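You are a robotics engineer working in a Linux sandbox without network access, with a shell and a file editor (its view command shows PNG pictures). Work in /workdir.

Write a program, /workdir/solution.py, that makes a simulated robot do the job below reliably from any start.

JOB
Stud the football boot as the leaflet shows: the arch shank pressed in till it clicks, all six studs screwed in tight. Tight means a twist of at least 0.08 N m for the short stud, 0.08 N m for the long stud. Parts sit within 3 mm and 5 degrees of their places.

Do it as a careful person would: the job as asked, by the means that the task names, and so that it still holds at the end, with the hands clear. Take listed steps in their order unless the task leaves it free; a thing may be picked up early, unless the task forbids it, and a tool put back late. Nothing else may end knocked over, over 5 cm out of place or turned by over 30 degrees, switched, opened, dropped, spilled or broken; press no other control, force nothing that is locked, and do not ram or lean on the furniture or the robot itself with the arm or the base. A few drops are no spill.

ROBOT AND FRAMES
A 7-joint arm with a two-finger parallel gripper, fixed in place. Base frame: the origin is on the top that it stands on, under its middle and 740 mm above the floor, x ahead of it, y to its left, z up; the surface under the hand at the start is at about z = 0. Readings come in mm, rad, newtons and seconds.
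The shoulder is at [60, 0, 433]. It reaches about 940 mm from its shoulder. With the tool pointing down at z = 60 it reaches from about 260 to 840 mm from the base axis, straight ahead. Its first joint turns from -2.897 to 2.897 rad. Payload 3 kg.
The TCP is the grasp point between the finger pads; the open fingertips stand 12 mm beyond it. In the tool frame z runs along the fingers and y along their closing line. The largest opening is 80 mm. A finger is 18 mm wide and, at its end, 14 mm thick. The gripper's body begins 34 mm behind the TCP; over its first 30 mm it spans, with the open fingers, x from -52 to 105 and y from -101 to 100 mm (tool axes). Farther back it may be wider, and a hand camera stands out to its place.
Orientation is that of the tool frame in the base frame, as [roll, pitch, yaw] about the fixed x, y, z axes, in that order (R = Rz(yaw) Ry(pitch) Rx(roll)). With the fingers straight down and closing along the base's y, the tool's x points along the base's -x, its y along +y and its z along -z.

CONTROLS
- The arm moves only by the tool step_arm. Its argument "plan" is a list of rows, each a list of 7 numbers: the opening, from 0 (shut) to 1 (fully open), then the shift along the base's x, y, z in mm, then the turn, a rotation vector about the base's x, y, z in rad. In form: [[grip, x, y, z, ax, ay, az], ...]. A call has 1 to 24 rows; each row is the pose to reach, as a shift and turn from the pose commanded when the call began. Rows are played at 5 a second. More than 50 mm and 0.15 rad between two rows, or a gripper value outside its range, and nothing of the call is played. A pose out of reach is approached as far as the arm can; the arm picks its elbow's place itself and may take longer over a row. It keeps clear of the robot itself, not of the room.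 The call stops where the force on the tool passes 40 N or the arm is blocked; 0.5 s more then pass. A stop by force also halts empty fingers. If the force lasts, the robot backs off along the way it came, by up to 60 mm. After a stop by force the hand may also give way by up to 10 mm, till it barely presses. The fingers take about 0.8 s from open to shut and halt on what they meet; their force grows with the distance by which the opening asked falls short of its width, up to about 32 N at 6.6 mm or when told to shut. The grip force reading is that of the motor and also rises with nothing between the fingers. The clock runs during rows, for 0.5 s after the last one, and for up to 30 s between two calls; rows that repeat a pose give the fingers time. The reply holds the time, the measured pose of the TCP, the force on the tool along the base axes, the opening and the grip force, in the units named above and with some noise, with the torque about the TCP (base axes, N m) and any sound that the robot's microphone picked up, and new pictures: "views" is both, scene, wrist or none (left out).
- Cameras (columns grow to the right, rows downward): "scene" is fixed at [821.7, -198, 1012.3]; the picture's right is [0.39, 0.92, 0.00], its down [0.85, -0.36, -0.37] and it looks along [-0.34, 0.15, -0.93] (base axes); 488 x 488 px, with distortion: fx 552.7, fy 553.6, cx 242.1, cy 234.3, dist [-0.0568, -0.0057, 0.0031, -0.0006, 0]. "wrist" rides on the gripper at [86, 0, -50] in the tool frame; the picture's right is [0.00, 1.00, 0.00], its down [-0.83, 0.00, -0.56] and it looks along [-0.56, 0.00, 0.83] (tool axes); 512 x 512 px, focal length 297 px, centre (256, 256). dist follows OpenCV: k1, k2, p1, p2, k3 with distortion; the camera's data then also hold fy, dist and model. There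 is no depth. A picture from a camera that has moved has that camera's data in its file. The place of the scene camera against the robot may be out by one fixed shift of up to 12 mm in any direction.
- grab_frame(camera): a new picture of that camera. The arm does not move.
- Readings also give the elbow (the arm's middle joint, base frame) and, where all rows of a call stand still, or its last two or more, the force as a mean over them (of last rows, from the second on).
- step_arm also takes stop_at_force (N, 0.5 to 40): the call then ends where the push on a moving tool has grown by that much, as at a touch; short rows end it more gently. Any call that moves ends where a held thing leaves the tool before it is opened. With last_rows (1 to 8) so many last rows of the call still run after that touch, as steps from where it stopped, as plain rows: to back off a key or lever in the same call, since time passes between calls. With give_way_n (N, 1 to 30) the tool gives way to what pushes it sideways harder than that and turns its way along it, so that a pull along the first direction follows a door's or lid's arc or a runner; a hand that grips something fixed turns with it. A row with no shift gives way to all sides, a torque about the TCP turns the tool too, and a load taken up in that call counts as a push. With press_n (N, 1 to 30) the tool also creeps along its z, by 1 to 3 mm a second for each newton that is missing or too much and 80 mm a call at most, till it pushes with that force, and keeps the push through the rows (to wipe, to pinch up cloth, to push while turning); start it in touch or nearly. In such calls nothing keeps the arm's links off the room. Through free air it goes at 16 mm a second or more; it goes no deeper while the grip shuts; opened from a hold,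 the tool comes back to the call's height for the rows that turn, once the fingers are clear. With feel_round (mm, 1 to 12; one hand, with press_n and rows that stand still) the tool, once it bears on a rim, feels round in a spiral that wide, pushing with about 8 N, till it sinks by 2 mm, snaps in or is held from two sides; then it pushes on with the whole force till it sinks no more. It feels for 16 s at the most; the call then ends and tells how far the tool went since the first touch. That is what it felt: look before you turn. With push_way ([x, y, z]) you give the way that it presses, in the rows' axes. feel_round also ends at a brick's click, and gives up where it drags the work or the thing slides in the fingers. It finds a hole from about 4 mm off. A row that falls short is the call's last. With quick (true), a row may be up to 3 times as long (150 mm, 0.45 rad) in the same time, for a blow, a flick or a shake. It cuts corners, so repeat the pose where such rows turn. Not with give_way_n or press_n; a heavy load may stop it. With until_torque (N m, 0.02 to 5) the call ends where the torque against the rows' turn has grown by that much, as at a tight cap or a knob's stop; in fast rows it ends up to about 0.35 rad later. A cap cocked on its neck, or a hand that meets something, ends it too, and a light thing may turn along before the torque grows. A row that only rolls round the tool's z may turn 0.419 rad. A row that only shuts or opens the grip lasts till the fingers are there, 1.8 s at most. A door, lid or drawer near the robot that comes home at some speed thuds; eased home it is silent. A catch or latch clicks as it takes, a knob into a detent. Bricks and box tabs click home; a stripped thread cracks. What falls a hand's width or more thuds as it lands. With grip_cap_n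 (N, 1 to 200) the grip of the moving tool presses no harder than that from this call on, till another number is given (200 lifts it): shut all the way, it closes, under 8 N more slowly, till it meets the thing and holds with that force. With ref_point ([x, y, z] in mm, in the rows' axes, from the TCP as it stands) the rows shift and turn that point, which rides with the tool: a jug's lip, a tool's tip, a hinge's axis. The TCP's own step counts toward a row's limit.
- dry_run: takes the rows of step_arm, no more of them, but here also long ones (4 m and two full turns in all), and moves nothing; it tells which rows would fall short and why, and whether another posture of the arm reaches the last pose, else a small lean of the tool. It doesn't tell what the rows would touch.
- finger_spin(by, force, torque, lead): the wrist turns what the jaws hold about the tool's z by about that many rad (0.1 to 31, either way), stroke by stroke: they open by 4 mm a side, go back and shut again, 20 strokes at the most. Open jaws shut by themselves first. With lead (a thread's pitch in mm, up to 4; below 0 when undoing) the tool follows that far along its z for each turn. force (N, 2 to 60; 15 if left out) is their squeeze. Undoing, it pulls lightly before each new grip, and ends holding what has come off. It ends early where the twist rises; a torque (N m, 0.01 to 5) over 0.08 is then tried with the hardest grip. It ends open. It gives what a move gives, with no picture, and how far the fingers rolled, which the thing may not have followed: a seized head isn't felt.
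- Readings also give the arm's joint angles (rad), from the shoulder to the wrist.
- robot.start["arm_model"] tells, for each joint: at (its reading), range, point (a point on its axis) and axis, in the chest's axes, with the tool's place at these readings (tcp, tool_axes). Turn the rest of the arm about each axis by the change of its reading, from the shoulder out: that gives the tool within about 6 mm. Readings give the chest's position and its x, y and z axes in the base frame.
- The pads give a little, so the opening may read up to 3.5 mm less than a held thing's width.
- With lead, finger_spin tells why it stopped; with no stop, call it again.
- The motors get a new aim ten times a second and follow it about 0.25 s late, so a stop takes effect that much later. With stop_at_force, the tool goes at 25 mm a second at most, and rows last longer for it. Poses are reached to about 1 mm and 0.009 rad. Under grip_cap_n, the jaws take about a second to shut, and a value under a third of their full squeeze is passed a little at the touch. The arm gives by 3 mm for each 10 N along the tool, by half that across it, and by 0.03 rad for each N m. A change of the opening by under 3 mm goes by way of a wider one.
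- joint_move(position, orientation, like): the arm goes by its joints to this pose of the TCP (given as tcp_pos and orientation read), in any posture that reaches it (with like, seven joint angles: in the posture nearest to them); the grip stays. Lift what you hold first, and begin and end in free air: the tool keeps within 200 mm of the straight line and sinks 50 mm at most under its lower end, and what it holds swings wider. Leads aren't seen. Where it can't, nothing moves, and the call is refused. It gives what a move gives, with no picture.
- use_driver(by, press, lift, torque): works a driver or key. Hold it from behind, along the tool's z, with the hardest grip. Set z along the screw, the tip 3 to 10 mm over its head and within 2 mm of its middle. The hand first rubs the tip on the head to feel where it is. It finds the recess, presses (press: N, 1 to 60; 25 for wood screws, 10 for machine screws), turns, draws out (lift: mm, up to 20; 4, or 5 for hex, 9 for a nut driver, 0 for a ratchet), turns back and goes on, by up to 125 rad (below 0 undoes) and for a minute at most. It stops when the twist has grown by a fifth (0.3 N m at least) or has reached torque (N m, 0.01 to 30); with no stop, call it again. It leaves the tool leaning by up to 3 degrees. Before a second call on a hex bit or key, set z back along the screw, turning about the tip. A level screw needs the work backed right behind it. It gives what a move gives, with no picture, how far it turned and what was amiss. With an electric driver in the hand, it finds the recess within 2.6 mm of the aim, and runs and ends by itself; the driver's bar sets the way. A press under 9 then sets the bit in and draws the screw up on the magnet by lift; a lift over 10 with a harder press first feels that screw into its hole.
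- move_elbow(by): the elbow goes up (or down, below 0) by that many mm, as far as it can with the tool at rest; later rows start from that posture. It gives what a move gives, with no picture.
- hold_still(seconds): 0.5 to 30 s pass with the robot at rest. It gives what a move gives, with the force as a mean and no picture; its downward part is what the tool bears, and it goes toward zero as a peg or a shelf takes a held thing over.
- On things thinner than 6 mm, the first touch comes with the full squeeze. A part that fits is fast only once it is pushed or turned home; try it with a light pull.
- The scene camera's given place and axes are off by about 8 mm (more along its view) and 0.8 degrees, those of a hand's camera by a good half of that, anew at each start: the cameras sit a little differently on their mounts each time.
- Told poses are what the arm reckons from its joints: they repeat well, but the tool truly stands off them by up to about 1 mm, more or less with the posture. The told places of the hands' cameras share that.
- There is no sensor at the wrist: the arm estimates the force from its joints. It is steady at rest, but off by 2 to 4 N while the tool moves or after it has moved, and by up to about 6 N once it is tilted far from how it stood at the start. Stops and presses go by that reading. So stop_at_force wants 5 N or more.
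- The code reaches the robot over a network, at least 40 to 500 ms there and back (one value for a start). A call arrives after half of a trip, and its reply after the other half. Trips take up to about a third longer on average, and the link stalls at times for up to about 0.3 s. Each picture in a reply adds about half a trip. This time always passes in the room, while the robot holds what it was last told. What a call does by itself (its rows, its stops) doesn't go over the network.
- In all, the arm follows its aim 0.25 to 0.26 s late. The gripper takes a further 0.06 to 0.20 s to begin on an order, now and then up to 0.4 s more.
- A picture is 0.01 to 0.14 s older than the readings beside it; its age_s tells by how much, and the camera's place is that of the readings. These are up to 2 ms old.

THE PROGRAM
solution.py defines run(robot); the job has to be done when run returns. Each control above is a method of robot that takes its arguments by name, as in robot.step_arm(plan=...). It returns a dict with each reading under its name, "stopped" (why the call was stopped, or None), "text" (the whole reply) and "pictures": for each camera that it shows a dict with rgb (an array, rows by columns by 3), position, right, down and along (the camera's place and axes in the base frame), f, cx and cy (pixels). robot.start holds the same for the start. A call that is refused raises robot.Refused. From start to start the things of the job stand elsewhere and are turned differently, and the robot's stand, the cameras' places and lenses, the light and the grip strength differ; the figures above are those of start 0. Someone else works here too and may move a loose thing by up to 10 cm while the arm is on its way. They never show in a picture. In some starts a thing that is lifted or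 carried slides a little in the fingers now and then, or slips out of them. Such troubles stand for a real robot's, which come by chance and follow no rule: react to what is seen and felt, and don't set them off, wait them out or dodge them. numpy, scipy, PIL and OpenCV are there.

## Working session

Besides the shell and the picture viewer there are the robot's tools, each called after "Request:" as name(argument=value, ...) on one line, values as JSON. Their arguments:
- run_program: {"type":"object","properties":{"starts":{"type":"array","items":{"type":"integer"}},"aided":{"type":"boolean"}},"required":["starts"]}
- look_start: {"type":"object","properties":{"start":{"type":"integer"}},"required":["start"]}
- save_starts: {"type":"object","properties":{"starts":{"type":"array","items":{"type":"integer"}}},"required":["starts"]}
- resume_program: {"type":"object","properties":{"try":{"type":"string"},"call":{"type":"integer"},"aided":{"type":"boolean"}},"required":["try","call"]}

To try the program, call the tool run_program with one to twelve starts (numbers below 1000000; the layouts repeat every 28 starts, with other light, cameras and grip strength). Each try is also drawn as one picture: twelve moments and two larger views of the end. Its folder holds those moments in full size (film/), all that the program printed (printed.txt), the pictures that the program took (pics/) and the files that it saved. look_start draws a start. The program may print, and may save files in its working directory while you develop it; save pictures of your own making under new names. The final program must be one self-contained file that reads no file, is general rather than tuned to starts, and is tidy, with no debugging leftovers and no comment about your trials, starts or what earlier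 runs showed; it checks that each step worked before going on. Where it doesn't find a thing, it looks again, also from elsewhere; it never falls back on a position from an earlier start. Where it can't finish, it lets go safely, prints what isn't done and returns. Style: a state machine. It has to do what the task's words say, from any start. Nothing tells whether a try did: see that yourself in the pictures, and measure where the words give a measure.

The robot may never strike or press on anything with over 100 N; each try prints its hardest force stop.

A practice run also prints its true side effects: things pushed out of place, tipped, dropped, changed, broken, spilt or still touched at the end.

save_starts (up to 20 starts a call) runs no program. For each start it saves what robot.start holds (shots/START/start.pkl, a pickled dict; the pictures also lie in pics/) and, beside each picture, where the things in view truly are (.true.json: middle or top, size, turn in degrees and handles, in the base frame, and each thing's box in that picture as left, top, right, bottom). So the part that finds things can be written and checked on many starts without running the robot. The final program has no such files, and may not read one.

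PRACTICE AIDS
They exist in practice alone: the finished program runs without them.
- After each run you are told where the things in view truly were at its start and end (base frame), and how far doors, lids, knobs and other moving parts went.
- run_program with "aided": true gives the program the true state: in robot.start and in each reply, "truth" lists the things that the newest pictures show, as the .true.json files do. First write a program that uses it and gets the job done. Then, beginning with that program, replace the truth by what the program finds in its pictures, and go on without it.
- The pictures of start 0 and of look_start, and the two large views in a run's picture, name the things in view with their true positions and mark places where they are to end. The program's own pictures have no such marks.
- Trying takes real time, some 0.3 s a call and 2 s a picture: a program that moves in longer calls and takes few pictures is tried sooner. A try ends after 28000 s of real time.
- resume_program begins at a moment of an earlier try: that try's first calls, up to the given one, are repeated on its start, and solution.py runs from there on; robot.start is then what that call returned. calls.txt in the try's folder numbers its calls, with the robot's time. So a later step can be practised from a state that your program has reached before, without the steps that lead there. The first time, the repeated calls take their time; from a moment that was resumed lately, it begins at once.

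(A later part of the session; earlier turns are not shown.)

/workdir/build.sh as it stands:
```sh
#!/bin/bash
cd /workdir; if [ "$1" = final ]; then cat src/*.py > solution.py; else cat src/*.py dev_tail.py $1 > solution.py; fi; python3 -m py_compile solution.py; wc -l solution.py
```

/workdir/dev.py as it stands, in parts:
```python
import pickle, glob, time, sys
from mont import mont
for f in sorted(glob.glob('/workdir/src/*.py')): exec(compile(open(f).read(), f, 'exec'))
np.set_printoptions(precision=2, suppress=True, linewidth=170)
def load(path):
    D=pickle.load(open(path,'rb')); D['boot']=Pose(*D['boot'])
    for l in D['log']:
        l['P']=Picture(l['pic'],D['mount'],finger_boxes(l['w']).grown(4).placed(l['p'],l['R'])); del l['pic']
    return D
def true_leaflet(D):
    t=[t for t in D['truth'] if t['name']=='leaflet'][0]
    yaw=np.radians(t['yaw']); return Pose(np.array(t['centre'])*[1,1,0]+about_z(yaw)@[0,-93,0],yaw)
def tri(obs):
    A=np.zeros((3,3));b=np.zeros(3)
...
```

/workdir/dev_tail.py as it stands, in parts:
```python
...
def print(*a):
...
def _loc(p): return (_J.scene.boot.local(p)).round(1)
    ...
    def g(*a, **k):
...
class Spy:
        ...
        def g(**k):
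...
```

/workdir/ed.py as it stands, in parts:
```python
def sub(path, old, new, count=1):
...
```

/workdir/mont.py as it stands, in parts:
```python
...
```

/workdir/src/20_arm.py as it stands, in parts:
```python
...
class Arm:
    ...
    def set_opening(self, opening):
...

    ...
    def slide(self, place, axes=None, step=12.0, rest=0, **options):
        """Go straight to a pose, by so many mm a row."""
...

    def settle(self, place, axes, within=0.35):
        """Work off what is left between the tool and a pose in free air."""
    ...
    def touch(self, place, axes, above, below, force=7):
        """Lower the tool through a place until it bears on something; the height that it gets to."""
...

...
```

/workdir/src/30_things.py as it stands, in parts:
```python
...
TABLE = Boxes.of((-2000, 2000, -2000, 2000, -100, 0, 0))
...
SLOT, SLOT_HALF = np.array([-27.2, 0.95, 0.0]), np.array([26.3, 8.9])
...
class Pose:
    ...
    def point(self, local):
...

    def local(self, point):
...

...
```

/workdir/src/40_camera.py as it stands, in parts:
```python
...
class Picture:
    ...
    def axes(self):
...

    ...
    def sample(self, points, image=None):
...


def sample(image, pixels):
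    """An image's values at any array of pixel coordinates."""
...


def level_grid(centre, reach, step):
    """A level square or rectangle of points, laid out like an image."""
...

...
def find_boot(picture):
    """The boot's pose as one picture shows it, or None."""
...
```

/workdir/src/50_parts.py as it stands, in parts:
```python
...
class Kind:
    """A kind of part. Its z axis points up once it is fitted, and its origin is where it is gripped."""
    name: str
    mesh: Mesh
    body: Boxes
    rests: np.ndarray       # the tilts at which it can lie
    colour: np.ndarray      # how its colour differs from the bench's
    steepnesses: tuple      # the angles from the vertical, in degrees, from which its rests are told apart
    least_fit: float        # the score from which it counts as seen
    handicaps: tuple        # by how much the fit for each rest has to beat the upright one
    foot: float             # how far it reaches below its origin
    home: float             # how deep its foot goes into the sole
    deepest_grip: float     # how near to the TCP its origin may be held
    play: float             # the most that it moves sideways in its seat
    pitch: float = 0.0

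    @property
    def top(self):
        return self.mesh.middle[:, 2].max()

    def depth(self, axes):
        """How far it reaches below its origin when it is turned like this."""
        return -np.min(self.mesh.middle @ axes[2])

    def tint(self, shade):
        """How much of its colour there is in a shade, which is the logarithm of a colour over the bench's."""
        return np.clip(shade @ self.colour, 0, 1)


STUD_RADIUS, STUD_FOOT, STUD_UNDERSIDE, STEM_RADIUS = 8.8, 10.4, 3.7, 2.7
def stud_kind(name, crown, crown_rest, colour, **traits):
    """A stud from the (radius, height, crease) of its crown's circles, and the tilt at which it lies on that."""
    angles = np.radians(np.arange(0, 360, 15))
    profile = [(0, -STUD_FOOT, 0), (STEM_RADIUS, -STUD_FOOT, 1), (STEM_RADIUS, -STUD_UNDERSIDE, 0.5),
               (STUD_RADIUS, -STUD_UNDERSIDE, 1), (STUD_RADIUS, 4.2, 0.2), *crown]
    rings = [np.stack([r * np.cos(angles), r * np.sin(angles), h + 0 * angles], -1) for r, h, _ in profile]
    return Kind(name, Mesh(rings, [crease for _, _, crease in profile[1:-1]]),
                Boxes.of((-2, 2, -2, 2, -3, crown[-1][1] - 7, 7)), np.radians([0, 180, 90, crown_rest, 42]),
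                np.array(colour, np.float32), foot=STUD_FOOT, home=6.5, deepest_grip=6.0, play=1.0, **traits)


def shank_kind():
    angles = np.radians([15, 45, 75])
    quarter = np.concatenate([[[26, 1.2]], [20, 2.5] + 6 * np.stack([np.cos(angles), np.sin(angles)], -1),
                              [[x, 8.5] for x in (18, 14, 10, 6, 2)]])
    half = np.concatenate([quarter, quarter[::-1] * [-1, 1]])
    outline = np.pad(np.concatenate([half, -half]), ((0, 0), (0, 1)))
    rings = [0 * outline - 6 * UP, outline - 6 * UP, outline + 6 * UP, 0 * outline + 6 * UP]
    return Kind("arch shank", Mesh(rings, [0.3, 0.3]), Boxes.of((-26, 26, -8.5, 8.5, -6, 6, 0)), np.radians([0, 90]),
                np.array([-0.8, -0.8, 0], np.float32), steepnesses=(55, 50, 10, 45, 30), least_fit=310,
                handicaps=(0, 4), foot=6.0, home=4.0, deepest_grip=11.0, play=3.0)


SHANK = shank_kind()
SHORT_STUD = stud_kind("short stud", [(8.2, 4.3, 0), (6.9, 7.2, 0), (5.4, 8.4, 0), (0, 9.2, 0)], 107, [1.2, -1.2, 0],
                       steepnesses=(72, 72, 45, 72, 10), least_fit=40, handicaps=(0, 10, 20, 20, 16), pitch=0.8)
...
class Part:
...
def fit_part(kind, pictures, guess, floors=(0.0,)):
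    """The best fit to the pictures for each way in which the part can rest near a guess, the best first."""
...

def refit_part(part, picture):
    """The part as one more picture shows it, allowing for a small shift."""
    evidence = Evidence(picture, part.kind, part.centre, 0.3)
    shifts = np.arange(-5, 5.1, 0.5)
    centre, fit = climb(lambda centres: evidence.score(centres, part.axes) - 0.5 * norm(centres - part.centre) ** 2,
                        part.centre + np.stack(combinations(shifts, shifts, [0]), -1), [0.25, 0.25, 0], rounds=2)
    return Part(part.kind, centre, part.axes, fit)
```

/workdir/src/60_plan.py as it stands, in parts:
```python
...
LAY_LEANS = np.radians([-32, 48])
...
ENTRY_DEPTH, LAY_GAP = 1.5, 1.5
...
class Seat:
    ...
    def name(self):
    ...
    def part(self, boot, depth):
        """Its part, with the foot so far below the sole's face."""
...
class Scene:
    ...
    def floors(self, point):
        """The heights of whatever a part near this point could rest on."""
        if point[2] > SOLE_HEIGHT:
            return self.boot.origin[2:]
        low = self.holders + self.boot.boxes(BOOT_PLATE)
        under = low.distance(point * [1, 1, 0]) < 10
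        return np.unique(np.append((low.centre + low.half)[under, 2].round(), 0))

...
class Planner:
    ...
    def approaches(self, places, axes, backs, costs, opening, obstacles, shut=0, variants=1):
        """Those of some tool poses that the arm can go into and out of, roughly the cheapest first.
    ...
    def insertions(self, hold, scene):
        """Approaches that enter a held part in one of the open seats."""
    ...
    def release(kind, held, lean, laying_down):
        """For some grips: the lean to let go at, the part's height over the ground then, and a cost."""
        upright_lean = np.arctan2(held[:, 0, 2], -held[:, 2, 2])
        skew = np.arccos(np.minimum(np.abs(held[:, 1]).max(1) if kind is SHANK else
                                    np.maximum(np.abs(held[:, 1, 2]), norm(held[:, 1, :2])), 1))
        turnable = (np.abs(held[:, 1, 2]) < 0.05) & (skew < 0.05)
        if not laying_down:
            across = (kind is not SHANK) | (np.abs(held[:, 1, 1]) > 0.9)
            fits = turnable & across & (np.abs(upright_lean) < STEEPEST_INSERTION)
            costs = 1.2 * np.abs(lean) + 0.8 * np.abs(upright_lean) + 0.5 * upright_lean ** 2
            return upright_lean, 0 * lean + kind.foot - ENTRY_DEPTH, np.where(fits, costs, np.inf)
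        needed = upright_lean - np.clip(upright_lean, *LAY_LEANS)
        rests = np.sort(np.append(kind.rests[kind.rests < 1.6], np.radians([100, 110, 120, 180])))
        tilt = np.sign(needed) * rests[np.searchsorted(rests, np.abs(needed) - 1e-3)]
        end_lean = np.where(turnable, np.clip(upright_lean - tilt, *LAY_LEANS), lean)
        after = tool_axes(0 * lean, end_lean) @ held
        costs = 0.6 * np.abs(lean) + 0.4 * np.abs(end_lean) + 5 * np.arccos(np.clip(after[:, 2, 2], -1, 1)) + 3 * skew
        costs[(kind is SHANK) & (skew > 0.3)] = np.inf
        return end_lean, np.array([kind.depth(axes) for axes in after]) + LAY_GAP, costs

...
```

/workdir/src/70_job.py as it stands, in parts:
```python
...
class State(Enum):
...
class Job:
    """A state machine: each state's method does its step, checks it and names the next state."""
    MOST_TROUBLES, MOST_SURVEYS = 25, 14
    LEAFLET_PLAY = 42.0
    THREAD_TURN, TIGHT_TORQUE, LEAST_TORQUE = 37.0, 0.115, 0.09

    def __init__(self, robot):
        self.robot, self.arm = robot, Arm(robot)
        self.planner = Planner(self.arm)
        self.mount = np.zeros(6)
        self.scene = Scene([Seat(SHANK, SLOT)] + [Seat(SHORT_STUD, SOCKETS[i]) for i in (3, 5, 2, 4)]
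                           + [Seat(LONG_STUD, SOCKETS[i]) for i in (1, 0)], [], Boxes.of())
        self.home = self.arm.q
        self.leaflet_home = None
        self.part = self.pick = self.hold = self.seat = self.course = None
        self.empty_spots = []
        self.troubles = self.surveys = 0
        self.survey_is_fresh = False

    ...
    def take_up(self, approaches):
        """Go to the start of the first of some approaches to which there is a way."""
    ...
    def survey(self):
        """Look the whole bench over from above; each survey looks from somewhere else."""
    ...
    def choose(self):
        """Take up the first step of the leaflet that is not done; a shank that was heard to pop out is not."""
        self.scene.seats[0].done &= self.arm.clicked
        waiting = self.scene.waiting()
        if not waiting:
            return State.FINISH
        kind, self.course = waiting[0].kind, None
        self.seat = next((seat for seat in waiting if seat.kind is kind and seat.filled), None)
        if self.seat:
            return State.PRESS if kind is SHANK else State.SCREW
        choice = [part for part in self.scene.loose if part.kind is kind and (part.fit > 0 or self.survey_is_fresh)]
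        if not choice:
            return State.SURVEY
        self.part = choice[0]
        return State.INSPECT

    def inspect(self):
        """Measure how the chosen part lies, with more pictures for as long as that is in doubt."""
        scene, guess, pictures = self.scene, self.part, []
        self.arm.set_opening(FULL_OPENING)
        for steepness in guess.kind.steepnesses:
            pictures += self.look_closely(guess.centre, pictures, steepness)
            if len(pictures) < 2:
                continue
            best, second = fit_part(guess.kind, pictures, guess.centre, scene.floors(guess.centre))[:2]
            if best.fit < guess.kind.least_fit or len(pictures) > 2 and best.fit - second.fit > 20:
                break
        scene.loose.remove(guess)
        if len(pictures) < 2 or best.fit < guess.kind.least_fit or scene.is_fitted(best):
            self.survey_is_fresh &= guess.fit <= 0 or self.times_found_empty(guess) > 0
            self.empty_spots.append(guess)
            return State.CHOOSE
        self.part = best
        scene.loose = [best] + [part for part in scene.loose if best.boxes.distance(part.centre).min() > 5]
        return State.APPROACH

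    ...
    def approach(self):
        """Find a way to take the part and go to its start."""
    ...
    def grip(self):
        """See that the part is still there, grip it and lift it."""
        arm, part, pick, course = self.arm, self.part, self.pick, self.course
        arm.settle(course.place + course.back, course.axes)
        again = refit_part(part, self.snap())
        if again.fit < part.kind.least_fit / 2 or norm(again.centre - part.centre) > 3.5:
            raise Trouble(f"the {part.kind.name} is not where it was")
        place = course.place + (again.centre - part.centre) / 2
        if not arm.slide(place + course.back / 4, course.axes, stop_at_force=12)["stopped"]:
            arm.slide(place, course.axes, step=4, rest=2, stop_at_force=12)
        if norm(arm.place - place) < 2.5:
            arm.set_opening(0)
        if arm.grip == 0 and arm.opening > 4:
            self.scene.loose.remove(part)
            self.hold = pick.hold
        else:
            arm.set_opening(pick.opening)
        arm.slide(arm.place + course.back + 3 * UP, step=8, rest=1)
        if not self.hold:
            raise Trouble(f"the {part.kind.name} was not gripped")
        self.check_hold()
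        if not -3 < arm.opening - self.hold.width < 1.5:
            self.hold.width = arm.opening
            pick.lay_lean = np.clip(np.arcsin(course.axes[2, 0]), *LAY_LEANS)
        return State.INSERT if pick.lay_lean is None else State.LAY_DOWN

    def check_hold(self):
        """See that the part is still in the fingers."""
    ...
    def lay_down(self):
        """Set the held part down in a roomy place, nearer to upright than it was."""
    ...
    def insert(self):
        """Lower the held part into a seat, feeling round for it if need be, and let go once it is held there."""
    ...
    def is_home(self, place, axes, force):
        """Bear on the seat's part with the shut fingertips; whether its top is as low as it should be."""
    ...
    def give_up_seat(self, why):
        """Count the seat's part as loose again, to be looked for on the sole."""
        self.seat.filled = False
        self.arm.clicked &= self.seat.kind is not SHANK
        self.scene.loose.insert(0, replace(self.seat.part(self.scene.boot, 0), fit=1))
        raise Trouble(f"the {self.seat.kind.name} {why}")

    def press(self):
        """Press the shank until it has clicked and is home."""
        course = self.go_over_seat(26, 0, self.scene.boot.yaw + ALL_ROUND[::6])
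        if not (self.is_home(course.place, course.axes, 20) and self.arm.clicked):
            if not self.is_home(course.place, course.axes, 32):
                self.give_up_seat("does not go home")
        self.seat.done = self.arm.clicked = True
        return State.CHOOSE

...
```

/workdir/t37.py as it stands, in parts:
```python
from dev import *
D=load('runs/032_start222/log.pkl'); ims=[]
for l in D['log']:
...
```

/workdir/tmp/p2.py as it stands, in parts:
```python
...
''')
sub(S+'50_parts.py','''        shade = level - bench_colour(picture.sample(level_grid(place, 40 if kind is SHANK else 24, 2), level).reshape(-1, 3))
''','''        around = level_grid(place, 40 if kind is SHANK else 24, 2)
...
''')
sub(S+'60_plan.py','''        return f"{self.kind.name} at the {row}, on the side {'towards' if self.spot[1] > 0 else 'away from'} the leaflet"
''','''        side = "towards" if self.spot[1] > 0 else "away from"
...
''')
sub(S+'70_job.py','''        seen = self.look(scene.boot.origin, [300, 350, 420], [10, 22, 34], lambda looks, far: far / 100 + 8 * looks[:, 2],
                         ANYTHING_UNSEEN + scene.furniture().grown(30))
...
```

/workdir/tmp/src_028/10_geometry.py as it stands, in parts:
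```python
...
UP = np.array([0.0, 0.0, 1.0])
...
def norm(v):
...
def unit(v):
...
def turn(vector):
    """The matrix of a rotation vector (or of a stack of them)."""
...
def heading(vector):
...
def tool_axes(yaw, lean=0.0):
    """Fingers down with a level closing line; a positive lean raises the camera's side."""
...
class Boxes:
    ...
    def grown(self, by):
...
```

View /workdir/tmp/flip.png

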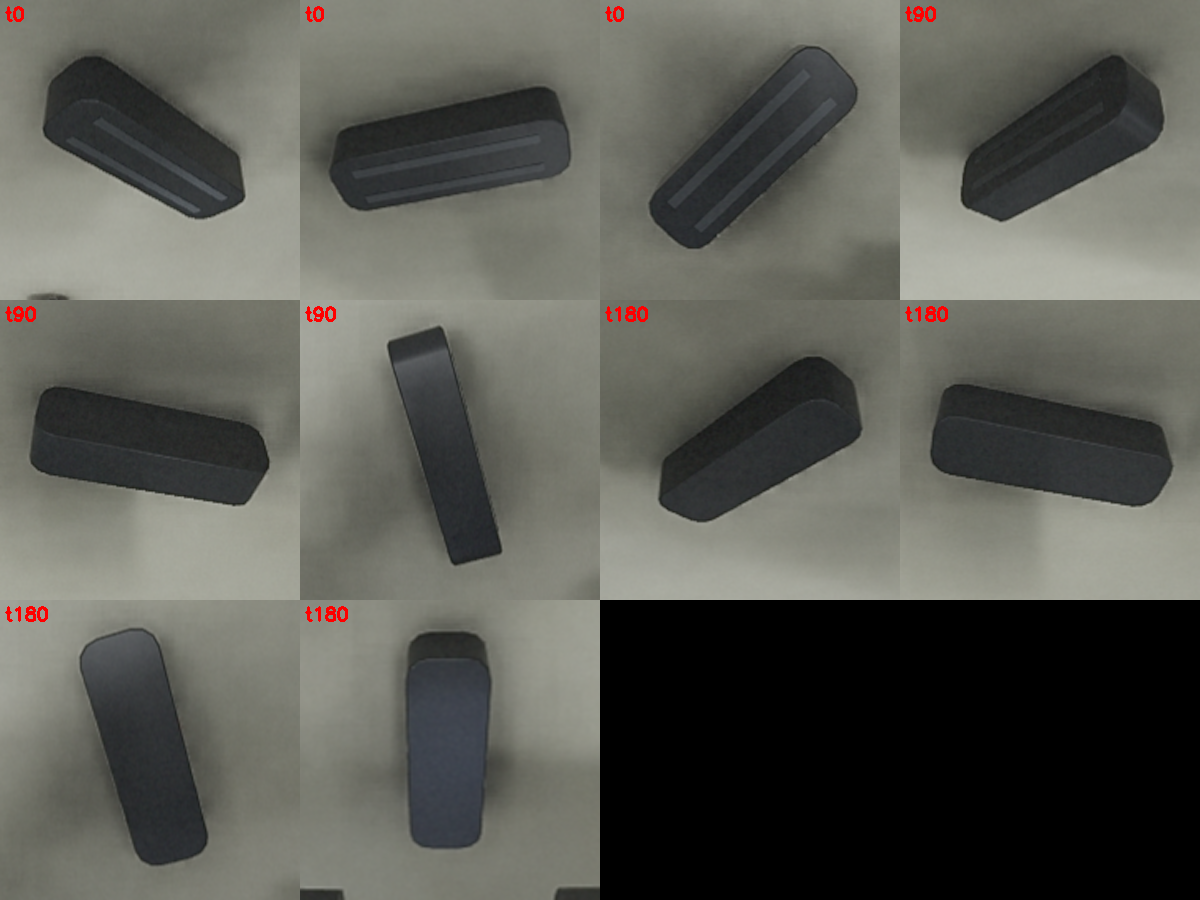

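```bash
cd /workdir && grep -h HEARD runs/*/notes.txt | sed "s/.*\['heard/heard/" | sort | uniq -c; cat > t38.py <<'E'
from dev import *
out=[]
for f in sorted(glob.glob('runs/02[3-8]_start*/log.pkl')+glob.glob('runs/03[12]_start*/log.pkl')):
    try: D=load(f)
    except Exception as e: continue
    grp=[]; 
    for l in D['log']:
        if l['name']=='close' and l['guess'] and l['guess'][0]=='arch shank': grp.append(l)
        elif l['name']=='pre' and l['guess'][0]=='arch shank':
            c,a=l['guess'][1:]; P=[g['P'] for g in grp[-5:] if norm(g['guess'][1]-c)<20][-3:]
            if P: out.append((f,c,a,[ (p.rgb.astype(np.uint8),p) for p in P]))
            grp=[]
    for o in out:
        for im,p in o[3]: p.rgb=im
pickle.dump([(f,c,a,[p for _,p in P]) for f,c,a,P in out],open('tmp/shanks.pkl','wb')); print(len(out))
E
OMP_NUM_THREADS=1 python3 t38.py
```

```text
     18 heard: pop'] pop
      2 heard: snap']
     84 heard: snap'] snap
     10 heard: thud'] thud
74
```

```bash
cd /workdir && grep -h "heard: snap'\]$" runs/*/notes.txt; cat > t39.py <<'E'
from dev import *
S=pickle.load(open('tmp/shanks.pkl','rb'))
import matplotlib; 
E
cat > t39.py <<'E'
from dev import *
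S=pickle.load(open('tmp/shanks.pkl','rb'))
ys=np.arange(-8,8.01,0.25); xs=np.arange(-15,15.1,1.0); prof=[]; ims=[]
for f,c,a,P in S:
    for p in P:
        p.rgb=p.rgb.astype(np.float32)
        g=c+level_grid(6*UP,(28,10),0.25)@a.T; im=np.log(p.sample(g).mean(-1)+12)
        ims.append(np.clip((im-np.median(im[20:60,50:170]))*300+110,0,255).astype(np.uint8))
        prof.append(im[:,52:173].mean(1))
prof=np.array(prof); prof-=prof[:,20:61].mean(1,keepdims=True); print(np.c_[np.arange(-10,10.1,.25),np.median(prof,0)][10:71:2].T)
ims=ims[:6*13-1]+ims[-1:]; ims=ims[:-12]+[i for i in ims[-12:]]
cv2.imwrite('tmp/ribs.png',np.vstack([np.hstack(ims[i:i+6]) for i in range(0,len(ims),6)]))
E
OMP_NUM_THREADS=1 python3 t39.py
```

```text
  235 HEARD ['slide', 'insert', 'run'] ['heard: snap']
  168 HEARD ['slide', 'insert', 'run'] ['heard: snap']
[[-7.5  -7.   -6.5  -6.   -5.5  -5.   -4.5  -4.   -3.5  -3.   -2.5  -2.   -1.5  -1.   -0.5   0.    0.5   1.    1.5   2.    2.5   3.    3.5   4.    4.5   5.    5.5
   6.    6.5   7.    7.5 ]
 [-0.16 -0.16 -0.17 -0.16 -0.11  0.1   0.22  0.22  0.22  0.08 -0.13 -0.15 -0.16 -0.16 -0.16 -0.16 -0.16 -0.16 -0.15 -0.15 -0.11  0.07  0.22  0.23  0.23  0.12 -0.12
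  -0.15 -0.16 -0.16 -0.14]]
```

View /workdir/tmp/ribs.png

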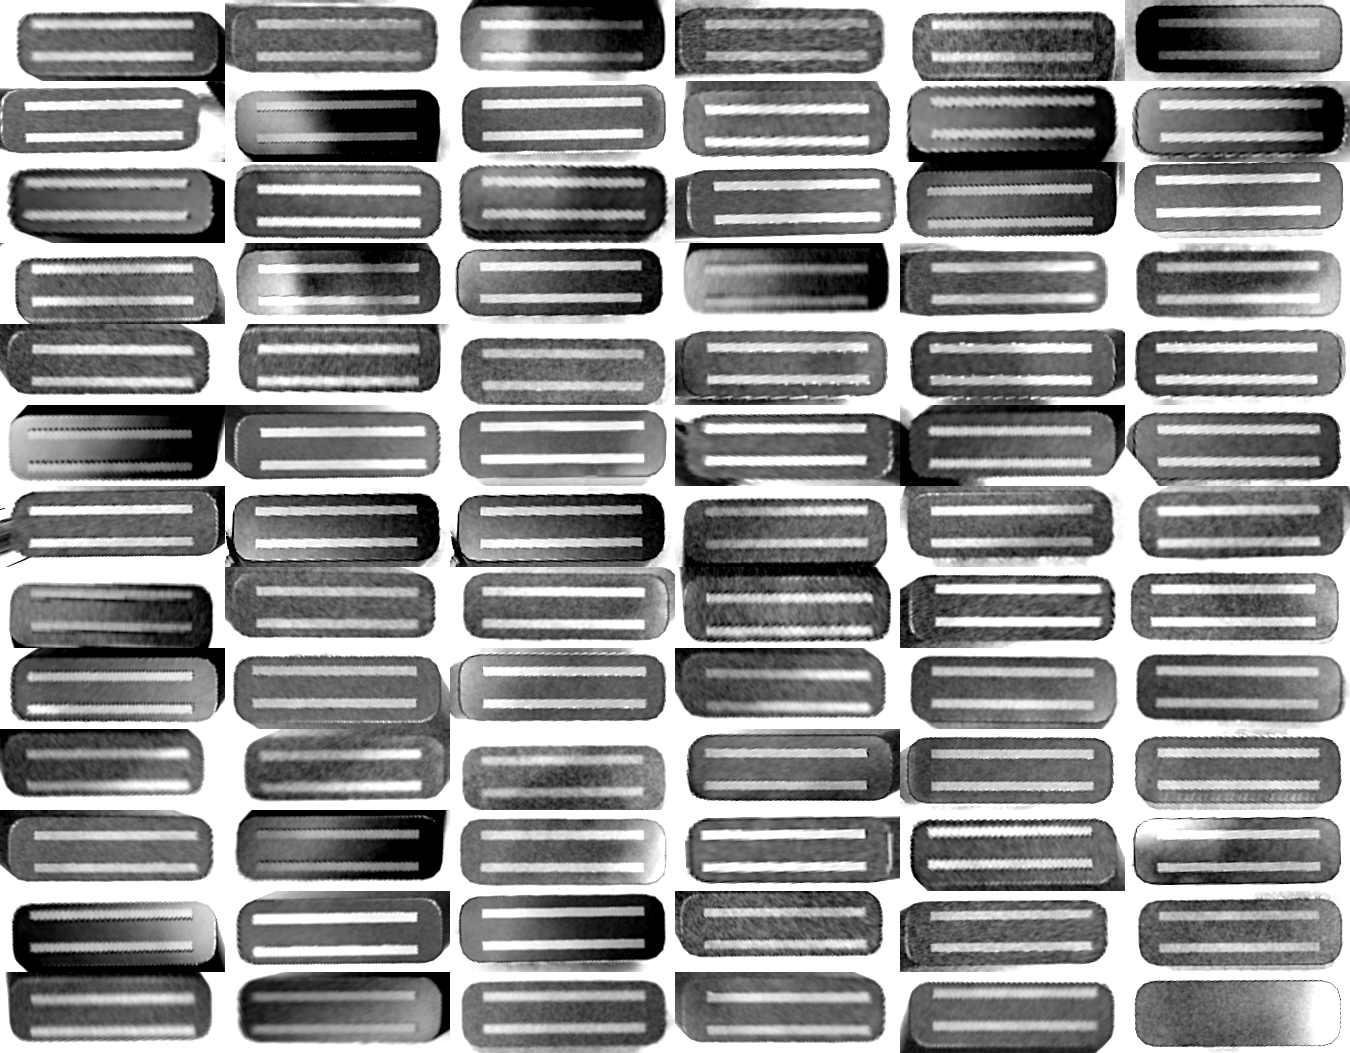

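```bash
cd /workdir && cat > tmp/p3.py <<'E'
import sys; sys.path.insert(0,'/workdir')
from ed import *
S='/workdir/src/'
sub(S+'50_parts.py','''    rests: np.ndarray       # the tilts at which it can lie
''','''    rests: np.ndarray       # the tilts at which it can lie
    releases: np.ndarray    # the tilts at which it may be let go, rising
''')
sub(S+'50_parts.py','''np.radians([0, 180, 90, crown_rest, 42]),
                np.array(colour, np.float32), foot=STUD_FOOT, home=6.5, deepest_grip=6.0, play=1.0, **traits)''',
'''np.radians([0, 180, 90, crown_rest, 42]),
                np.radians([0, 42, 90, 100, 110, 120, 180]), np.array(colour, np.float32),
                foot=STUD_FOOT, home=6.5, deepest_grip=6.0, play=1.0, **traits)''')
sub(S+'50_parts.py','''                np.array([-0.8, -0.8, 0], np.float32), steepnesses=(55, 50, 10, 45, 30), least_fit=310,
                handicaps=(0, 4), foot=6.0, home=4.0, deepest_grip=11.0, play=3.0)''',
'''                np.radians([0, 10, 20, 90, 100, 110, 180]), np.array([-0.8, -0.8, 0], np.float32),
                steepnesses=(55, 50, 10, 45, 30), least_fit=310, handicaps=(0, 4),
                foot=6.0, home=4.0, deepest_grip=11.0, play=3.0)''')
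sub(S+'50_parts.py','''def refit_part(part, picture):''','''def rib_contrast(shank, picture):
    """How much paler than the face round them two ribs look on the shank's top."""
    face = shank.centre + level_grid(SHANK.top * UP, (15, 8.5), 0.5) @ shank.axes.T
    profile = np.log(picture.sample(face).mean(-1) + 12).mean(1)
    ridges = profile[5:-5] - np.maximum(profile[:-10], profile[10:])
    return np.minimum(ridges[:-16], ridges[16:]).max()


def tell_top(shank, pictures):
    """The shank with its z axis out of the ribbed face; by its outline alone, either face could be the top."""
    return max(shank, replace(shank, axes=shank.axes * [1, -1, -1]), key=lambda way: sum(
        rib_contrast(way, picture) - LEAST_RIB_CONTRAST
        for picture in pictures if unit(picture.eye - way.centre) @ way.axes[:, 2] > 0.3))


def refit_part(part, picture):''')
sub(S+'50_parts.py','''SHANK = shank_kind()
''','''SHANK, LEAST_RIB_CONTRAST = shank_kind(), 0.04
''')
sub(S+'60_plan.py','''        rests = np.sort(np.append(kind.rests[kind.rests < 1.6], np.radians([100, 110, 120, 180])))
        tilt = np.sign(needed) * rests[np.searchsorted(rests, np.abs(needed) - 1e-3)]
''','''        tilt = np.sign(needed) * kind.releases[np.searchsorted(kind.releases, np.abs(needed) - 1e-3)]
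''')
sub(S+'60_plan.py','''            return self.boot.origin[2:]
''','''            in_slot = norm(self.boot.local(point) - SLOT) < 8
            return self.boot.origin[2] - np.unique([0, SHANK.home * in_slot])
''')
sub(S+'70_job.py','''        self.part = best
        scene.loose = [best] + [part''','''        self.part = tell_top(best, pictures) if best.kind is SHANK else best
        scene.loose = [self.part] + [part''')
sub(S+'70_job.py','''        if not (self.is_home(course.place, course.axes, 20) and self.arm.clicked):
            if not self.is_home(course.place, course.axes, 32):
                self.give_up_seat("does not go home")
        self.seat.done = self.arm.clicked = True
''','''        if not any(self.is_home(course.place, course.axes, force) and self.arm.clicked for force in (20, 32)):
            self.give_up_seat("does not click home")
        self.seat.done = True
''')
sub(S+'70_job.py','''self.scene.loose.insert(0, replace(self.seat.part(self.scene.boot, 0), fit=1))''','''self.scene.loose.insert(0, replace(self.seat.part(self.scene.boot, 0), fit=1))''')
sub(S+'70_job.py','''MOST_TROUBLES, MOST_SURVEYS = 25, 14''','''MOST_TROUBLES, MOST_SURVEYS, MOST_LAYINGS = 25, 14, 25''')
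sub(S+'70_job.py','''self.troubles = self.surveys = 0''','''self.troubles = self.surveys = self.layings = 0''')
sub(S+'70_job.py','''        if not waiting:
            return State.FINISH''','''        if not waiting or self.layings > self.MOST_LAYINGS:
            return State.FINISH''')
sub(S+'70_job.py','''        self.check_hold()
        self.arm.touch(course.place, course.axes, 12, LAY_GAP + 4, force=6)
''','''        self.check_hold()
        self.arm.touch(course.place, course.axes, 12, LAY_GAP + 4, force=6)
        self.layings += 1
''')
E
python3 tmp/p3.py; cat > t39.py <<'E'
from dev import *
S=pickle.load(open('tmp/shanks.pkl','rb')); up=[]
for f,c,a,P in S:
    for p in P: p.rgb=p.rgb.astype(np.float32)
    sh=Part(SHANK,c,a); r=[rib_contrast(sh,p) for p in P]; up.append((np.mean(r),np.round(r,3),f,tell_top(sh,P).axes[2,2]))
for u in sorted(up,key=lambda u:u[0])[:8]: print(u)
print(np.percentile(np.concatenate([u[1] for u in up]),[0,1,2,5,50]))
D=load('runs/032_start222/log.pkl')
for lo,hi in ((115,130),(170,182),(225,236)):
    L=[l for l in D['log'] if l['name']=='close' and lo<l['clock']<hi]; P=[l['P'] for l in L]
    t=[t for t in L[0]['truth'] if t['name']=='arch shank'][0]; sh=fit_part(SHANK,P,np.array(t['centre']))[0]
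    for w in (sh,replace(sh,axes=sh.axes*[1,-1,-1])): print(t['tilt'],w.axes[:,2],[(round(float(rib_contrast(w,p)),3),round(float(unit(p.eye-w.centre)@w.axes[:,2]),2)) for p in P])
    print('  ->',tell_top(sh,P).axes[:,2])
E
OMP_NUM_THREADS=1 python3 t39.py; awk 'length>120{print FILENAME":"FNR": "length": "$0}' src/*.py
```

```text
(np.float32(-0.005547603), array([-0.  ,  0.  , -0.02], dtype=float32), 'runs/032_start222/log.pkl', np.float64(-1.0))
(np.float32(0.22559436), array([0.35, 0.  , 0.32], dtype=float32), 'runs/028_start205/log.pkl', np.float64(1.0))
(np.float32(0.2529057), array([0.16, 0.27, 0.32], dtype=float32), 'runs/026_start1020/log.pkl', np.float64(1.0))
(np.float32(0.26840368), array([0.27, 0.32, 0.21], dtype=float32), 'runs/024_start154/log.pkl', np.float64(1.0))
(np.float32(0.2805265), array([0.33, 0.33, 0.18], dtype=float32), 'runs/028_start210/log.pkl', np.float64(1.0))
(np.float32(0.28279495), array([0.25, 0.09, 0.51], dtype=float32), 'runs/026_start1020/log.pkl', np.float64(1.0))
(np.float32(0.28920603), array([0.28, 0.18, 0.41], dtype=float32), 'runs/025_start176/log.pkl', np.float64(1.0))
(np.float32(0.297264), array([0.35, 0.31, 0.24], dtype=float32), 'runs/032_start222/log.pkl', np.float64(1.0))
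[-0.02  0.    0.06  0.18  0.38]
0 [0. 0. 1.] [(0.408, 0.61), (0.261, 0.76), (0.307, 0.97)]
0 [-0. -0. -1.] [(-0.003, -0.61), (0.017, -0.76), (0.232, -0.97)]
  -> [0. 0. 1.]
90 [ 0.97 -0.25  0.  ] [(0.081, 0.57), (-0.003, -0.65), (-0.119, 0.01)]
90 [-0.97  0.25 -0.  ] [(0.003, -0.57), (-0.008, 0.65), (-0.021, -0.01)]
  -> [ 0.97 -0.25  0.  ]
180 [0. 0. 1.] [(-0.001, 0.75), (-0.016, 0.97)]
180 [-0. -0. -1.] [(-0.011, -0.75), (-0.016, -0.97)]
  -> [-0. -0. -1.]
```

```bash
cd /workdir && cat > x_flip.py <<'E'


# dev only: drop or roll the shank, then fit it
_plain, _insert0, _tell = Job.run, Job.insert, tell_top
def _roll(J, times, sign):
    A = J.arm
    for flip in range(times + 1):
        st = State.CHOOSE
        while st is not State.APPROACH:
            try: st = getattr(J, st.name.lower())()
            except Trouble as t: print('trouble', t); st = State.CHOOSE
        P = J.part
        if flip == 0:
            J.approach(); J.grip(); J.pick.lay_lean = np.clip(J.hold.upright_lean, *LAY_LEANS); J.lay_down(); continue
        half = 6 if abs(P.axes[2, 2]) > 0.7 else 8.5
        if flip == 1: way = heading(P.axes[:, 0]) + np.pi / 2; way += np.pi * (sign * np.cos(way - heading(P.centre)) < 0)
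        yaw = heading(P.axes[:, 0]) + np.pi / 2; yaw += np.pi * (np.cos(yaw - way) < 0)
        a0, a1 = tool_axes(yaw, -0.5), tool_axes(yaw, 0.75)
        c = P.centre * [1, 1, 0] + half * UP; off = np.array([0, 0, 13.0])
        A.set_opening(70)
        J.take_up(J.planner.approaches((c - a0 @ off)[None], a0[None], 45 * UP[None], np.zeros(1), 70, TABLE.grown(-1)))
        A.settle(c - a0 @ off, a0); A.set_opening(0); print('w', A.opening)
        A.slide(A.place + 40 * UP); c2 = c * [1, 1, 0] + (14.5 - half + 3.5) * UP
        A.slide(c2 - a1 @ off + 40 * UP, a1); A.settle(c2 - a1 @ off, a1); A.set_opening(70); A.slide(A.place + 60 * UP)
def _run(J):
    global tell_top
    rng = np.random.default_rng(int(1000 * np.abs(J.arm.q).sum() + J.robot.start['pictures']['wrist']['rgb'].sum() % 1000))
    J.scene.seats[1:] = []
    if MODE != 'drop':
        J.find_boot(); J.survey(); J.find_boot = lambda: State.CHOOSE
        try: _roll(J, 2, 1)
        except Trouble as t: print('harness', t)
        if MODE == 'blind':
            def blind(s, P):
                global tell_top
                tell_top = _tell; return s
            tell_top = blind
    else:
        def insert():
            del J.insert
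            A = J.arm; c = J.take_up(J.planner.insertions(J.hold, J.scene))
            spot = J.scene.boot.point([rng.uniform(-90, 90), rng.choice([-1, 1]) * rng.uniform(20, 55), rng.uniform(45, 80)])
            A.slide(spot); A.slide(spot, turn(np.append(rng.normal(0, 0.25, 2), rng.normal(0, 0.4))) @ A.axes)
            A.set_opening(40); A.slide(A.place + 30 * UP); A.set_opening(0); print('DROPPED at', _loc(spot)); J.check_hold()
        J.insert = insert
    _plain(J)
Job.run = _run
MODE = 'drop'
E
./build.sh x_flip.py
```

```text
1845 solution.py
```

Request:
run_program(starts=[2000,2001,2002,2003,2004,2005,2006,2007,2008,2009,2010,2011], aided=true)

```text
start 2000: the program ran to its end; ended at 343 s after 201 calls; force stops 0; side effects: none; picture: runs/033_start2000/film.png
truly, at the start (base frame, mm): arch shank middle [269.0, 309.0, 6.0], turned 107.0 degrees; short stud middle [516.0, 46.0, 10.0], turned 179.0 degrees; short stud middle [577.0, 358.0, 10.0], turned -81.0 degrees; short stud middle [535.0, 194.0, 10.0], turned -80.0 degrees; short stud middle [811.0, 221.0, 10.0], turned -88.0 degrees; long stud middle [321.0, 130.0, 11.0], turned 133.0 degrees; long stud middle [384.0, 347.0, 11.0], turned -146.0 degrees; short oak holder middle [140.0, 275.0, 7.0], turned 0.0 degrees; leaflet middle [383.0, 518.0, 133.0], turned 3.0 degrees
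truly, at the end (base frame, mm): arch shank middle [363.0, 236.0, 130.0], turned 0.0 degrees; short stud middle [516.0, 46.0, 10.0], turned 179.0 degrees; short stud middle [577.0, 358.0, 10.0], turned -81.0 degrees; short stud middle [535.0, 194.0, 10.0], turned -80.0 degrees; short stud middle [811.0, 221.0, 10.0], turned -88.0 degrees; long stud middle [321.0, 130.0, 11.0], turned 133.0 degrees; long stud middle [384.0, 347.0, 11.0], turned -146.0 degrees; leaflet middle [383.0, 518.0, 133.0], turned 3.0 degrees; short oak holder middle [140.0, 275.0, 7.0], turned 0.0 degrees; long oak holder middle [660.0, 235.0, 7.0], turned 0.0 degrees

start 2001: the program ran to its end; ended at 1080 s after 572 calls; force stops 0; side effects: none; picture: runs/033_start2001/film.png
truly, at the start (base frame, mm): arch shank middle [282.0, 277.0, 6.0], turned 83.0 degrees; short stud middle [707.0, 295.0, 10.0], turned -159.0 degrees; short stud middle [423.0, 127.0, 10.0], turned -38.0 degrees; short stud middle [632.0, 296.0, 10.0], turned 15.0 degrees; short stud middle [827.0, 246.0, 10.0], turned -95.0 degrees; long stud middle [346.0, 89.0, 9.0], turned 29.0 degrees; long stud middle [270.0, 11.0, 11.0], turned 80.0 degrees; short oak holder middle [190.0, 225.0, 7.0], turned 0.0 degrees; leaflet middle [494.0, 466.0, 133.0], turned 0.0 degrees
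truly, at the end (base frame, mm): arch shank middle [518.0, -38.0, 26.0], turned -120.0 degrees; short stud middle [707.0, 295.0, 10.0], turned -159.0 degrees; short stud middle [423.0, 127.0, 10.0], turned -38.0 degrees; short stud middle [632.0, 296.0, 10.0], turned 15.0 degrees; short stud middle [827.0, 246.0, 10.0], turned -95.0 degrees; long stud middle [346.0, 89.0, 9.0], turned 29.0 degrees; long stud middle [270.0, 11.0, 11.0], turned 80.0 degrees; leaflet middle [494.0, 466.0, 133.0], turned 0.0 degrees; short oak holder middle [190.0, 225.0, 7.0], turned 0.0 degrees; long oak holder middle [710.0, 185.0, 7.0], turned 0.0 degrees

start 2002: the program ran to its end; ended at 215 s after 132 calls; force stops 0; side effects: none; picture: runs/033_start2002/film.png
truly, at the start (base frame, mm): arch shank middle [284.0, 102.0, 6.0], turned -49.0 degrees; short stud middle [759.0, 177.0, 10.0], turned -78.0 degrees; short stud middle [455.0, 78.0, 10.0], turned 100.0 degrees; short stud middle [622.0, 143.0, 10.0], turned 29.0 degrees; short stud middle [796.0, 378.0, 10.0], turned -70.0 degrees; long stud middle [344.0, 140.0, 9.0], turned 52.0 degrees; long stud middle [458.0, 156.0, 11.0], turned -77.0 degrees; long oak holder middle [660.0, 235.0, 7.0], turned 0.0 degrees; leaflet middle [429.0, 467.0, 133.0], turned -16.0 degrees
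truly, at the end (base frame, mm): arch shank middle [363.0, 236.0, 130.0], turned -180.0 degrees; short stud middle [759.0, 177.0, 10.0], turned -78.0 degrees; short stud middle [455.0, 78.0, 10.0], turned 100.0 degrees; short stud middle [622.0, 143.0, 10.0], turned 29.0 degrees; short stud middle [796.0, 378.0, 10.0], turned -70.0 degrees; long stud middle [344.0, 140.0, 9.0], turned 52.0 degrees; long stud middle [458.0, 156.0, 11.0], turned -77.0 degrees; leaflet middle [429.0, 467.0, 133.0], turned -16.0 degrees; short oak holder middle [140.0, 275.0, 7.0], turned 0.0 degrees; long oak holder middle [660.0, 235.0, 7.0], turned 0.0 degrees

start 2003: the program ran to its end; ended at 227 s after 130 calls; force stops 0; side effects: none; picture: runs/033_start2003/film.png
truly, at the start (base frame, mm): arch shank middle [532.0, 119.0, 6.0], turned 173.0 degrees; short stud middle [328.0, 177.0, 10.0], turned -127.0 degrees; short stud middle [192.0, -18.0, 10.0], turned 90.0 degrees; short stud middle [179.0, -292.0, 10.0], turned -173.0 degrees; long stud middle [457.0, -41.0, 11.0], turned -73.0 degrees; long stud middle [416.0, 203.0, 11.0], turned -102.0 degrees; short oak holder middle [590.0, 202.0, 7.0], turned -135.0 degrees
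truly, at the end (base frame, mm): arch shank middle [405.0, 71.0, 130.0], turned -135.0 degrees; short stud middle [328.0, 177.0, 10.0], turned -127.0 degrees; short stud middle [192.0, -18.0, 10.0], turned 90.0 degrees; short stud middle [179.0, -292.0, 10.0], turned -173.0 degrees; long stud middle [457.0, -41.0, 11.0], turned -73.0 degrees; long stud middle [416.0, 203.0, 11.0], turned -102.0 degrees; leaflet middle [557.0, -159.0, 133.0], turned -131.0 degrees; short oak holder middle [590.0, 202.0, 7.0], turned -135.0 degrees; long oak holder middle [194.0, -138.0, 7.0], turned -135.0 degrees

start 2004: the program ran to its end; ended at 211 s after 139 calls; force stops 0; side effects: none; picture: runs/033_start2004/film.png
truly, at the start (base frame, mm): arch shank middle [31.0, 394.0, 6.0], turned 132.0 degrees; short stud middle [296.0, 419.0, 10.0], turned 165.0 degrees; short stud middle [292.0, 550.0, 10.0], turned -134.0 degrees; short stud middle [187.0, 558.0, 10.0], turned 41.0 degrees; short stud middle [255.0, 634.0, 9.0], turned 112.0 degrees; long stud middle [253.0, 400.0, 11.0], turned 0.0 degrees; long stud middle [243.0, 293.0, 11.0], turned 7.0 degrees
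truly, at the end (base frame, mm): arch shank middle [161.0, 424.0, 130.0], turned 45.0 degrees; short stud middle [296.0, 419.0, 10.0], turned 165.0 degrees; short stud middle [292.0, 550.0, 10.0], turned -134.0 degrees; short stud middle [187.0, 558.0, 10.0], turned 41.0 degrees; short stud middle [255.0, 634.0, 9.0], turned 112.0 degrees; long stud middle [253.0, 400.0, 11.0], turned 0.0 degrees; long stud middle [258.0, 290.0, 9.0], turned 73.0 degrees; leaflet middle [43.0, 625.0, 133.0], turned 45.0 degrees; short oak holder middle [-25.0, 293.0, 7.0], turned 45.0 degrees; long oak holder middle [377.0, 675.0, 7.0], turned 53.0 degrees

start 2005: the program ran to its end; ended at 231 s after 121 calls; force stops 0; side effects: none; picture: runs/033_start2005/film.png
truly, at the start (base frame, mm): arch shank middle [387.0, 279.0, 6.0], turned 127.0 degrees; short stud middle [622.0, 306.0, 10.0], turned 75.0 degrees; short stud middle [449.0, 82.0, 10.0], turned -173.0 degrees; short stud middle [697.0, 53.0, 10.0], turned -105.0 degrees; short stud middle [674.0, 250.0, 10.0], turned -162.0 degrees; long stud middle [377.0, 92.0, 11.0], turned 42.0 degrees; long oak holder middle [710.0, 185.0, 7.0], turned 0.0 degrees
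truly, at the end (base frame, mm): arch shank middle [413.0, 186.0, 130.0], turned 180.0 degrees; short stud middle [622.0, 306.0, 10.0], turned 75.0 degrees; short stud middle [449.0, 82.0, 10.0], turned -173.0 degrees; short stud middle [697.0, 53.0, 10.0], turned -105.0 degrees; short stud middle [674.0, 250.0, 10.0], turned -162.0 degrees; long stud middle [377.0, 92.0, 11.0], turned 42.0 degrees; long stud middle [201.0, 335.0, 11.0], turned 57.0 degrees; leaflet middle [508.0, 451.0, 133.0], turned -1.0 degrees; short oak holder middle [190.0, 225.0, 7.0], turned 0.0 degrees; long oak holder middle [710.0, 185.0, 7.0], turned 0.0 degrees

start 2006: the program ran to its end; ended at 1017 s after 411 calls; force stops 0; side effects: none; picture: runs/033_start2006/film.png
truly, at the start (base frame, mm): arch shank middle [305.0, 115.0, 6.0], turned 119.0 degrees; short stud middle [649.0, 214.0, 10.0], turned -141.0 degrees; short stud middle [552.0, 362.0, 10.0], turned -173.0 degrees; short stud middle [729.0, 153.0, 10.0], turned -74.0 degrees; long stud middle [397.0, 340.0, 11.0], turned -75.0 degrees; long stud middle [536.0, 203.0, 11.0], turned -73.0 degrees
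truly, at the end (base frame, mm): arch shank middle [482.0, 301.0, 18.0], turned 77.0 degrees; short stud middle [649.0, 214.0, 10.0], turned -141.0 degrees; short stud middle [609.0, 357.0, 10.0], turned -14.0 degrees; short stud middle [552.0, 362.0, 10.0], turned -173.0 degrees; short stud middle [729.0, 153.0, 10.0], turned -74.0 degrees; long stud middle [397.0, 340.0, 11.0], turned -75.0 degrees; long stud middle [501.0, 176.0, 11.0], turned -121.0 degrees; leaflet middle [445.0, 551.0, 133.0], turned 8.0 degrees; long oak holder middle [760.0, 285.0, 7.0], turned 0.0 degrees; short oak holder middle [240.0, 325.0, 7.0], turned 0.0 degrees

start 2007: the program ran to its end; ended at 282 s after 187 calls; force stops 0; side effects: none; picture: runs/033_start2007/film.png
truly, at the start (base frame, mm): arch shank middle [553.0, -98.0, 6.0], turned -156.0 degrees; short stud middle [731.0, 94.0, 10.0], turned 167.0 degrees; short stud middle [772.0, -39.0, 10.0], turned -63.0 degrees; short stud middle [820.0, -82.0, 10.0], turned -130.0 degrees; short stud middle [564.0, 138.0, 10.0], turned 14.0 degrees; long stud middle [202.0, 175.0, 11.0], turned 107.0 degrees; long stud middle [303.0, 3.0, 11.0], turned 22.0 degrees
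truly, at the end (base frame, mm): arch shank middle [463.0, 36.0, 130.0], turned -180.0 degrees; short stud middle [731.0, 94.0, 10.0], turned 167.0 degrees; short stud middle [772.0, -39.0, 10.0], turned -63.0 degrees; short stud middle [820.0, -82.0, 10.0], turned -130.0 degrees; short stud middle [564.0, 138.0, 10.0], turned 14.0 degrees; long stud middle [202.0, 175.0, 11.0], turned 107.0 degrees; long stud middle [303.0, 3.0, 11.0], turned 22.0 degrees; leaflet middle [545.0, 315.0, 133.0], turned -4.0 degrees; short oak holder middle [240.0, 75.0, 7.0], turned 0.0 degrees; long oak holder middle [760.0, 35.0, 7.0], turned 0.0 degrees

start 2008: the program ran to its end; ended at 218 s after 130 calls; force stops 0; side effects: none; picture: runs/033_start2008/film.png
truly, at the start (base frame, mm): arch shank middle [273.0, -408.0, 6.0], turned 98.0 degrees; short stud middle [322.0, -379.0, 10.0], turned -62.0 degrees; short stud middle [181.0, -393.0, 10.0], turned 134.0 degrees; short stud middle [263.0, -137.0, 10.0], turned 6.0 degrees; short stud middle [135.0, -343.0, 10.0], turned -121.0 degrees; long stud middle [413.0, -352.0, 11.0], turned 68.0 degrees; long stud middle [557.0, -181.0, 11.0], turned -6.0 degrees; leaflet middle [229.0, -555.0, 133.0], turned -180.0 degrees; long oak holder middle [-10.0, -285.0, 7.0], turned 180.0 degrees
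truly, at the end (base frame, mm): arch shank middle [287.0, -286.0, 130.0], turned 0.0 degrees; short stud middle [322.0, -379.0, 10.0], turned -62.0 degrees; short stud middle [181.0, -393.0, 10.0], turned 134.0 degrees; short stud middle [263.0, -137.0, 10.0], turned 6.0 degrees; short stud middle [135.0, -343.0, 10.0], turned -121.0 degrees; long stud middle [413.0, -352.0, 11.0], turned 68.0 degrees; long stud middle [557.0, -181.0, 11.0], turned -6.0 degrees; leaflet middle [229.0, -555.0, 133.0], turned -180.0 degrees; short oak holder middle [510.0, -325.0, 7.0], turned 180.0 degrees; long oak holder middle [-10.0, -285.0, 7.0], turned 180.0 degrees

start 2009: the program ran to its end; ended at 406 s after 208 calls; force stops 0; side effects: none; picture: runs/033_start2009/film.png
truly, at the start (base frame, mm): arch shank middle [367.0, 134.0, 6.0], turned 121.0 degrees; short stud middle [551.0, 128.0, 10.0], turned 96.0 degrees; short stud middle [665.0, 117.0, 10.0], turned -153.0 degrees; short stud middle [866.0, 242.0, 10.0], turned -171.0 degrees; short stud middle [656.0, 202.0, 10.0], turned -122.0 degrees; long stud middle [267.0, 381.0, 11.0], turned 170.0 degrees; long stud middle [290.0, 315.0, 11.0], turned -30.0 degrees; short oak holder middle [190.0, 325.0, 7.0], turned 0.0 degrees; leaflet middle [505.0, 549.0, 133.0], turned 3.0 degrees
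truly, at the end (base frame, mm): arch shank middle [413.0, 286.0, 130.0], turned 0.0 degrees; short stud middle [551.0, 128.0, 10.0], turned 96.0 degrees; short stud middle [665.0, 117.0, 10.0], turned -153.0 degrees; short stud middle [866.0, 242.0, 10.0], turned -171.0 degrees; short stud middle [656.0, 202.0, 10.0], turned -122.0 degrees; long stud middle [267.0, 381.0, 11.0], turned 170.0 degrees; long stud middle [290.0, 315.0, 11.0], turned -30.0 degrees; leaflet middle [505.0, 549.0, 133.0], turned 3.0 degrees; short oak holder middle [190.0, 325.0, 7.0], turned 0.0 degrees

start 2010: the program ran to its end; ended at 1041 s after 563 calls; force stops 0; side effects: none; picture: runs/033_start2010/film.png
truly, at the start (base frame, mm): arch shank middle [352.0, 358.0, 6.0], turned -47.0 degrees; short stud middle [386.0, 131.0, 10.0], turned 32.0 degrees; short stud middle [808.0, 220.0, 10.0], turned -73.0 degrees; short stud middle [377.0, 422.0, 10.0], turned -88.0 degrees; short stud middle [763.0, 344.0, 10.0], turned 146.0 degrees; long stud middle [106.0, 369.0, 11.0], turned 171.0 degrees; long stud middle [216.0, 389.0, 11.0], turned 144.0 degrees; leaflet middle [429.0, 553.0, 133.0], turned -2.0 degrees; long oak holder middle [710.0, 285.0, 7.0], turned 0.0 degrees; short oak holder middle [190.0, 325.0, 7.0], turned 0.0 degrees
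truly, at the end (base frame, mm): arch shank middle [524.0, 68.0, 26.0], turned 30.0 degrees; short stud middle [386.0, 131.0, 10.0], turned 32.0 degrees; short stud middle [377.0, 422.0, 10.0], turned -88.0 degrees; short stud middle [763.0, 344.0, 10.0], turned 146.0 degrees; long stud middle [106.0, 369.0, 11.0], turned 171.0 degrees; long stud middle [216.0, 389.0, 11.0], turned 144.0 degrees; leaflet middle [429.0, 553.0, 133.0], turned -2.0 degrees; long oak holder middle [710.0, 285.0, 7.0], turned 0.0 degrees; short oak holder middle [190.0, 325.0, 7.0], turned 0.0 degrees

start 2011: the program ran to its end; ended at 222 s after 140 calls; force stops 0; side effects: none; picture: runs/033_start2011/film.png
truly, at the start (base frame, mm): arch shank middle [309.0, -170.0, 6.0], turned 114.0 degrees; short stud middle [313.0, -435.0, 10.0], turned 65.0 degrees; short stud middle [485.0, -301.0, 10.0], turned -137.0 degrees; short stud middle [528.0, -324.0, 10.0], turned 39.0 degrees; short stud middle [438.0, -466.0, 10.0], turned 15.0 degrees; long stud middle [227.0, -201.0, 11.0], turned -153.0 degrees; long stud middle [318.0, -204.0, 11.0], turned -29.0 degrees; leaflet middle [539.0, -122.0, 133.0], turned -43.0 degrees
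truly, at the end (base frame, mm): arch shank middle [353.0, -302.0, 130.0], turned 135.0 degrees; short stud middle [313.0, -435.0, 10.0], turned 65.0 degrees; short stud middle [485.0, -301.0, 10.0], turned -137.0 degrees; short stud middle [528.0, -324.0, 10.0], turned 39.0 degrees; short stud middle [438.0, -466.0, 10.0], turned 15.0 degrees; long stud middle [227.0, -201.0, 11.0], turned -153.0 degrees; long stud middle [318.0, -204.0, 11.0], turned -29.0 degrees; leaflet middle [539.0, -122.0, 133.0], turned -43.0 degrees; short oak holder middle [223.0, -117.0, 7.0], turned -45.0 degrees; long oak holder middle [562.0, -512.0, 7.0], turned -45.0 degrees
```

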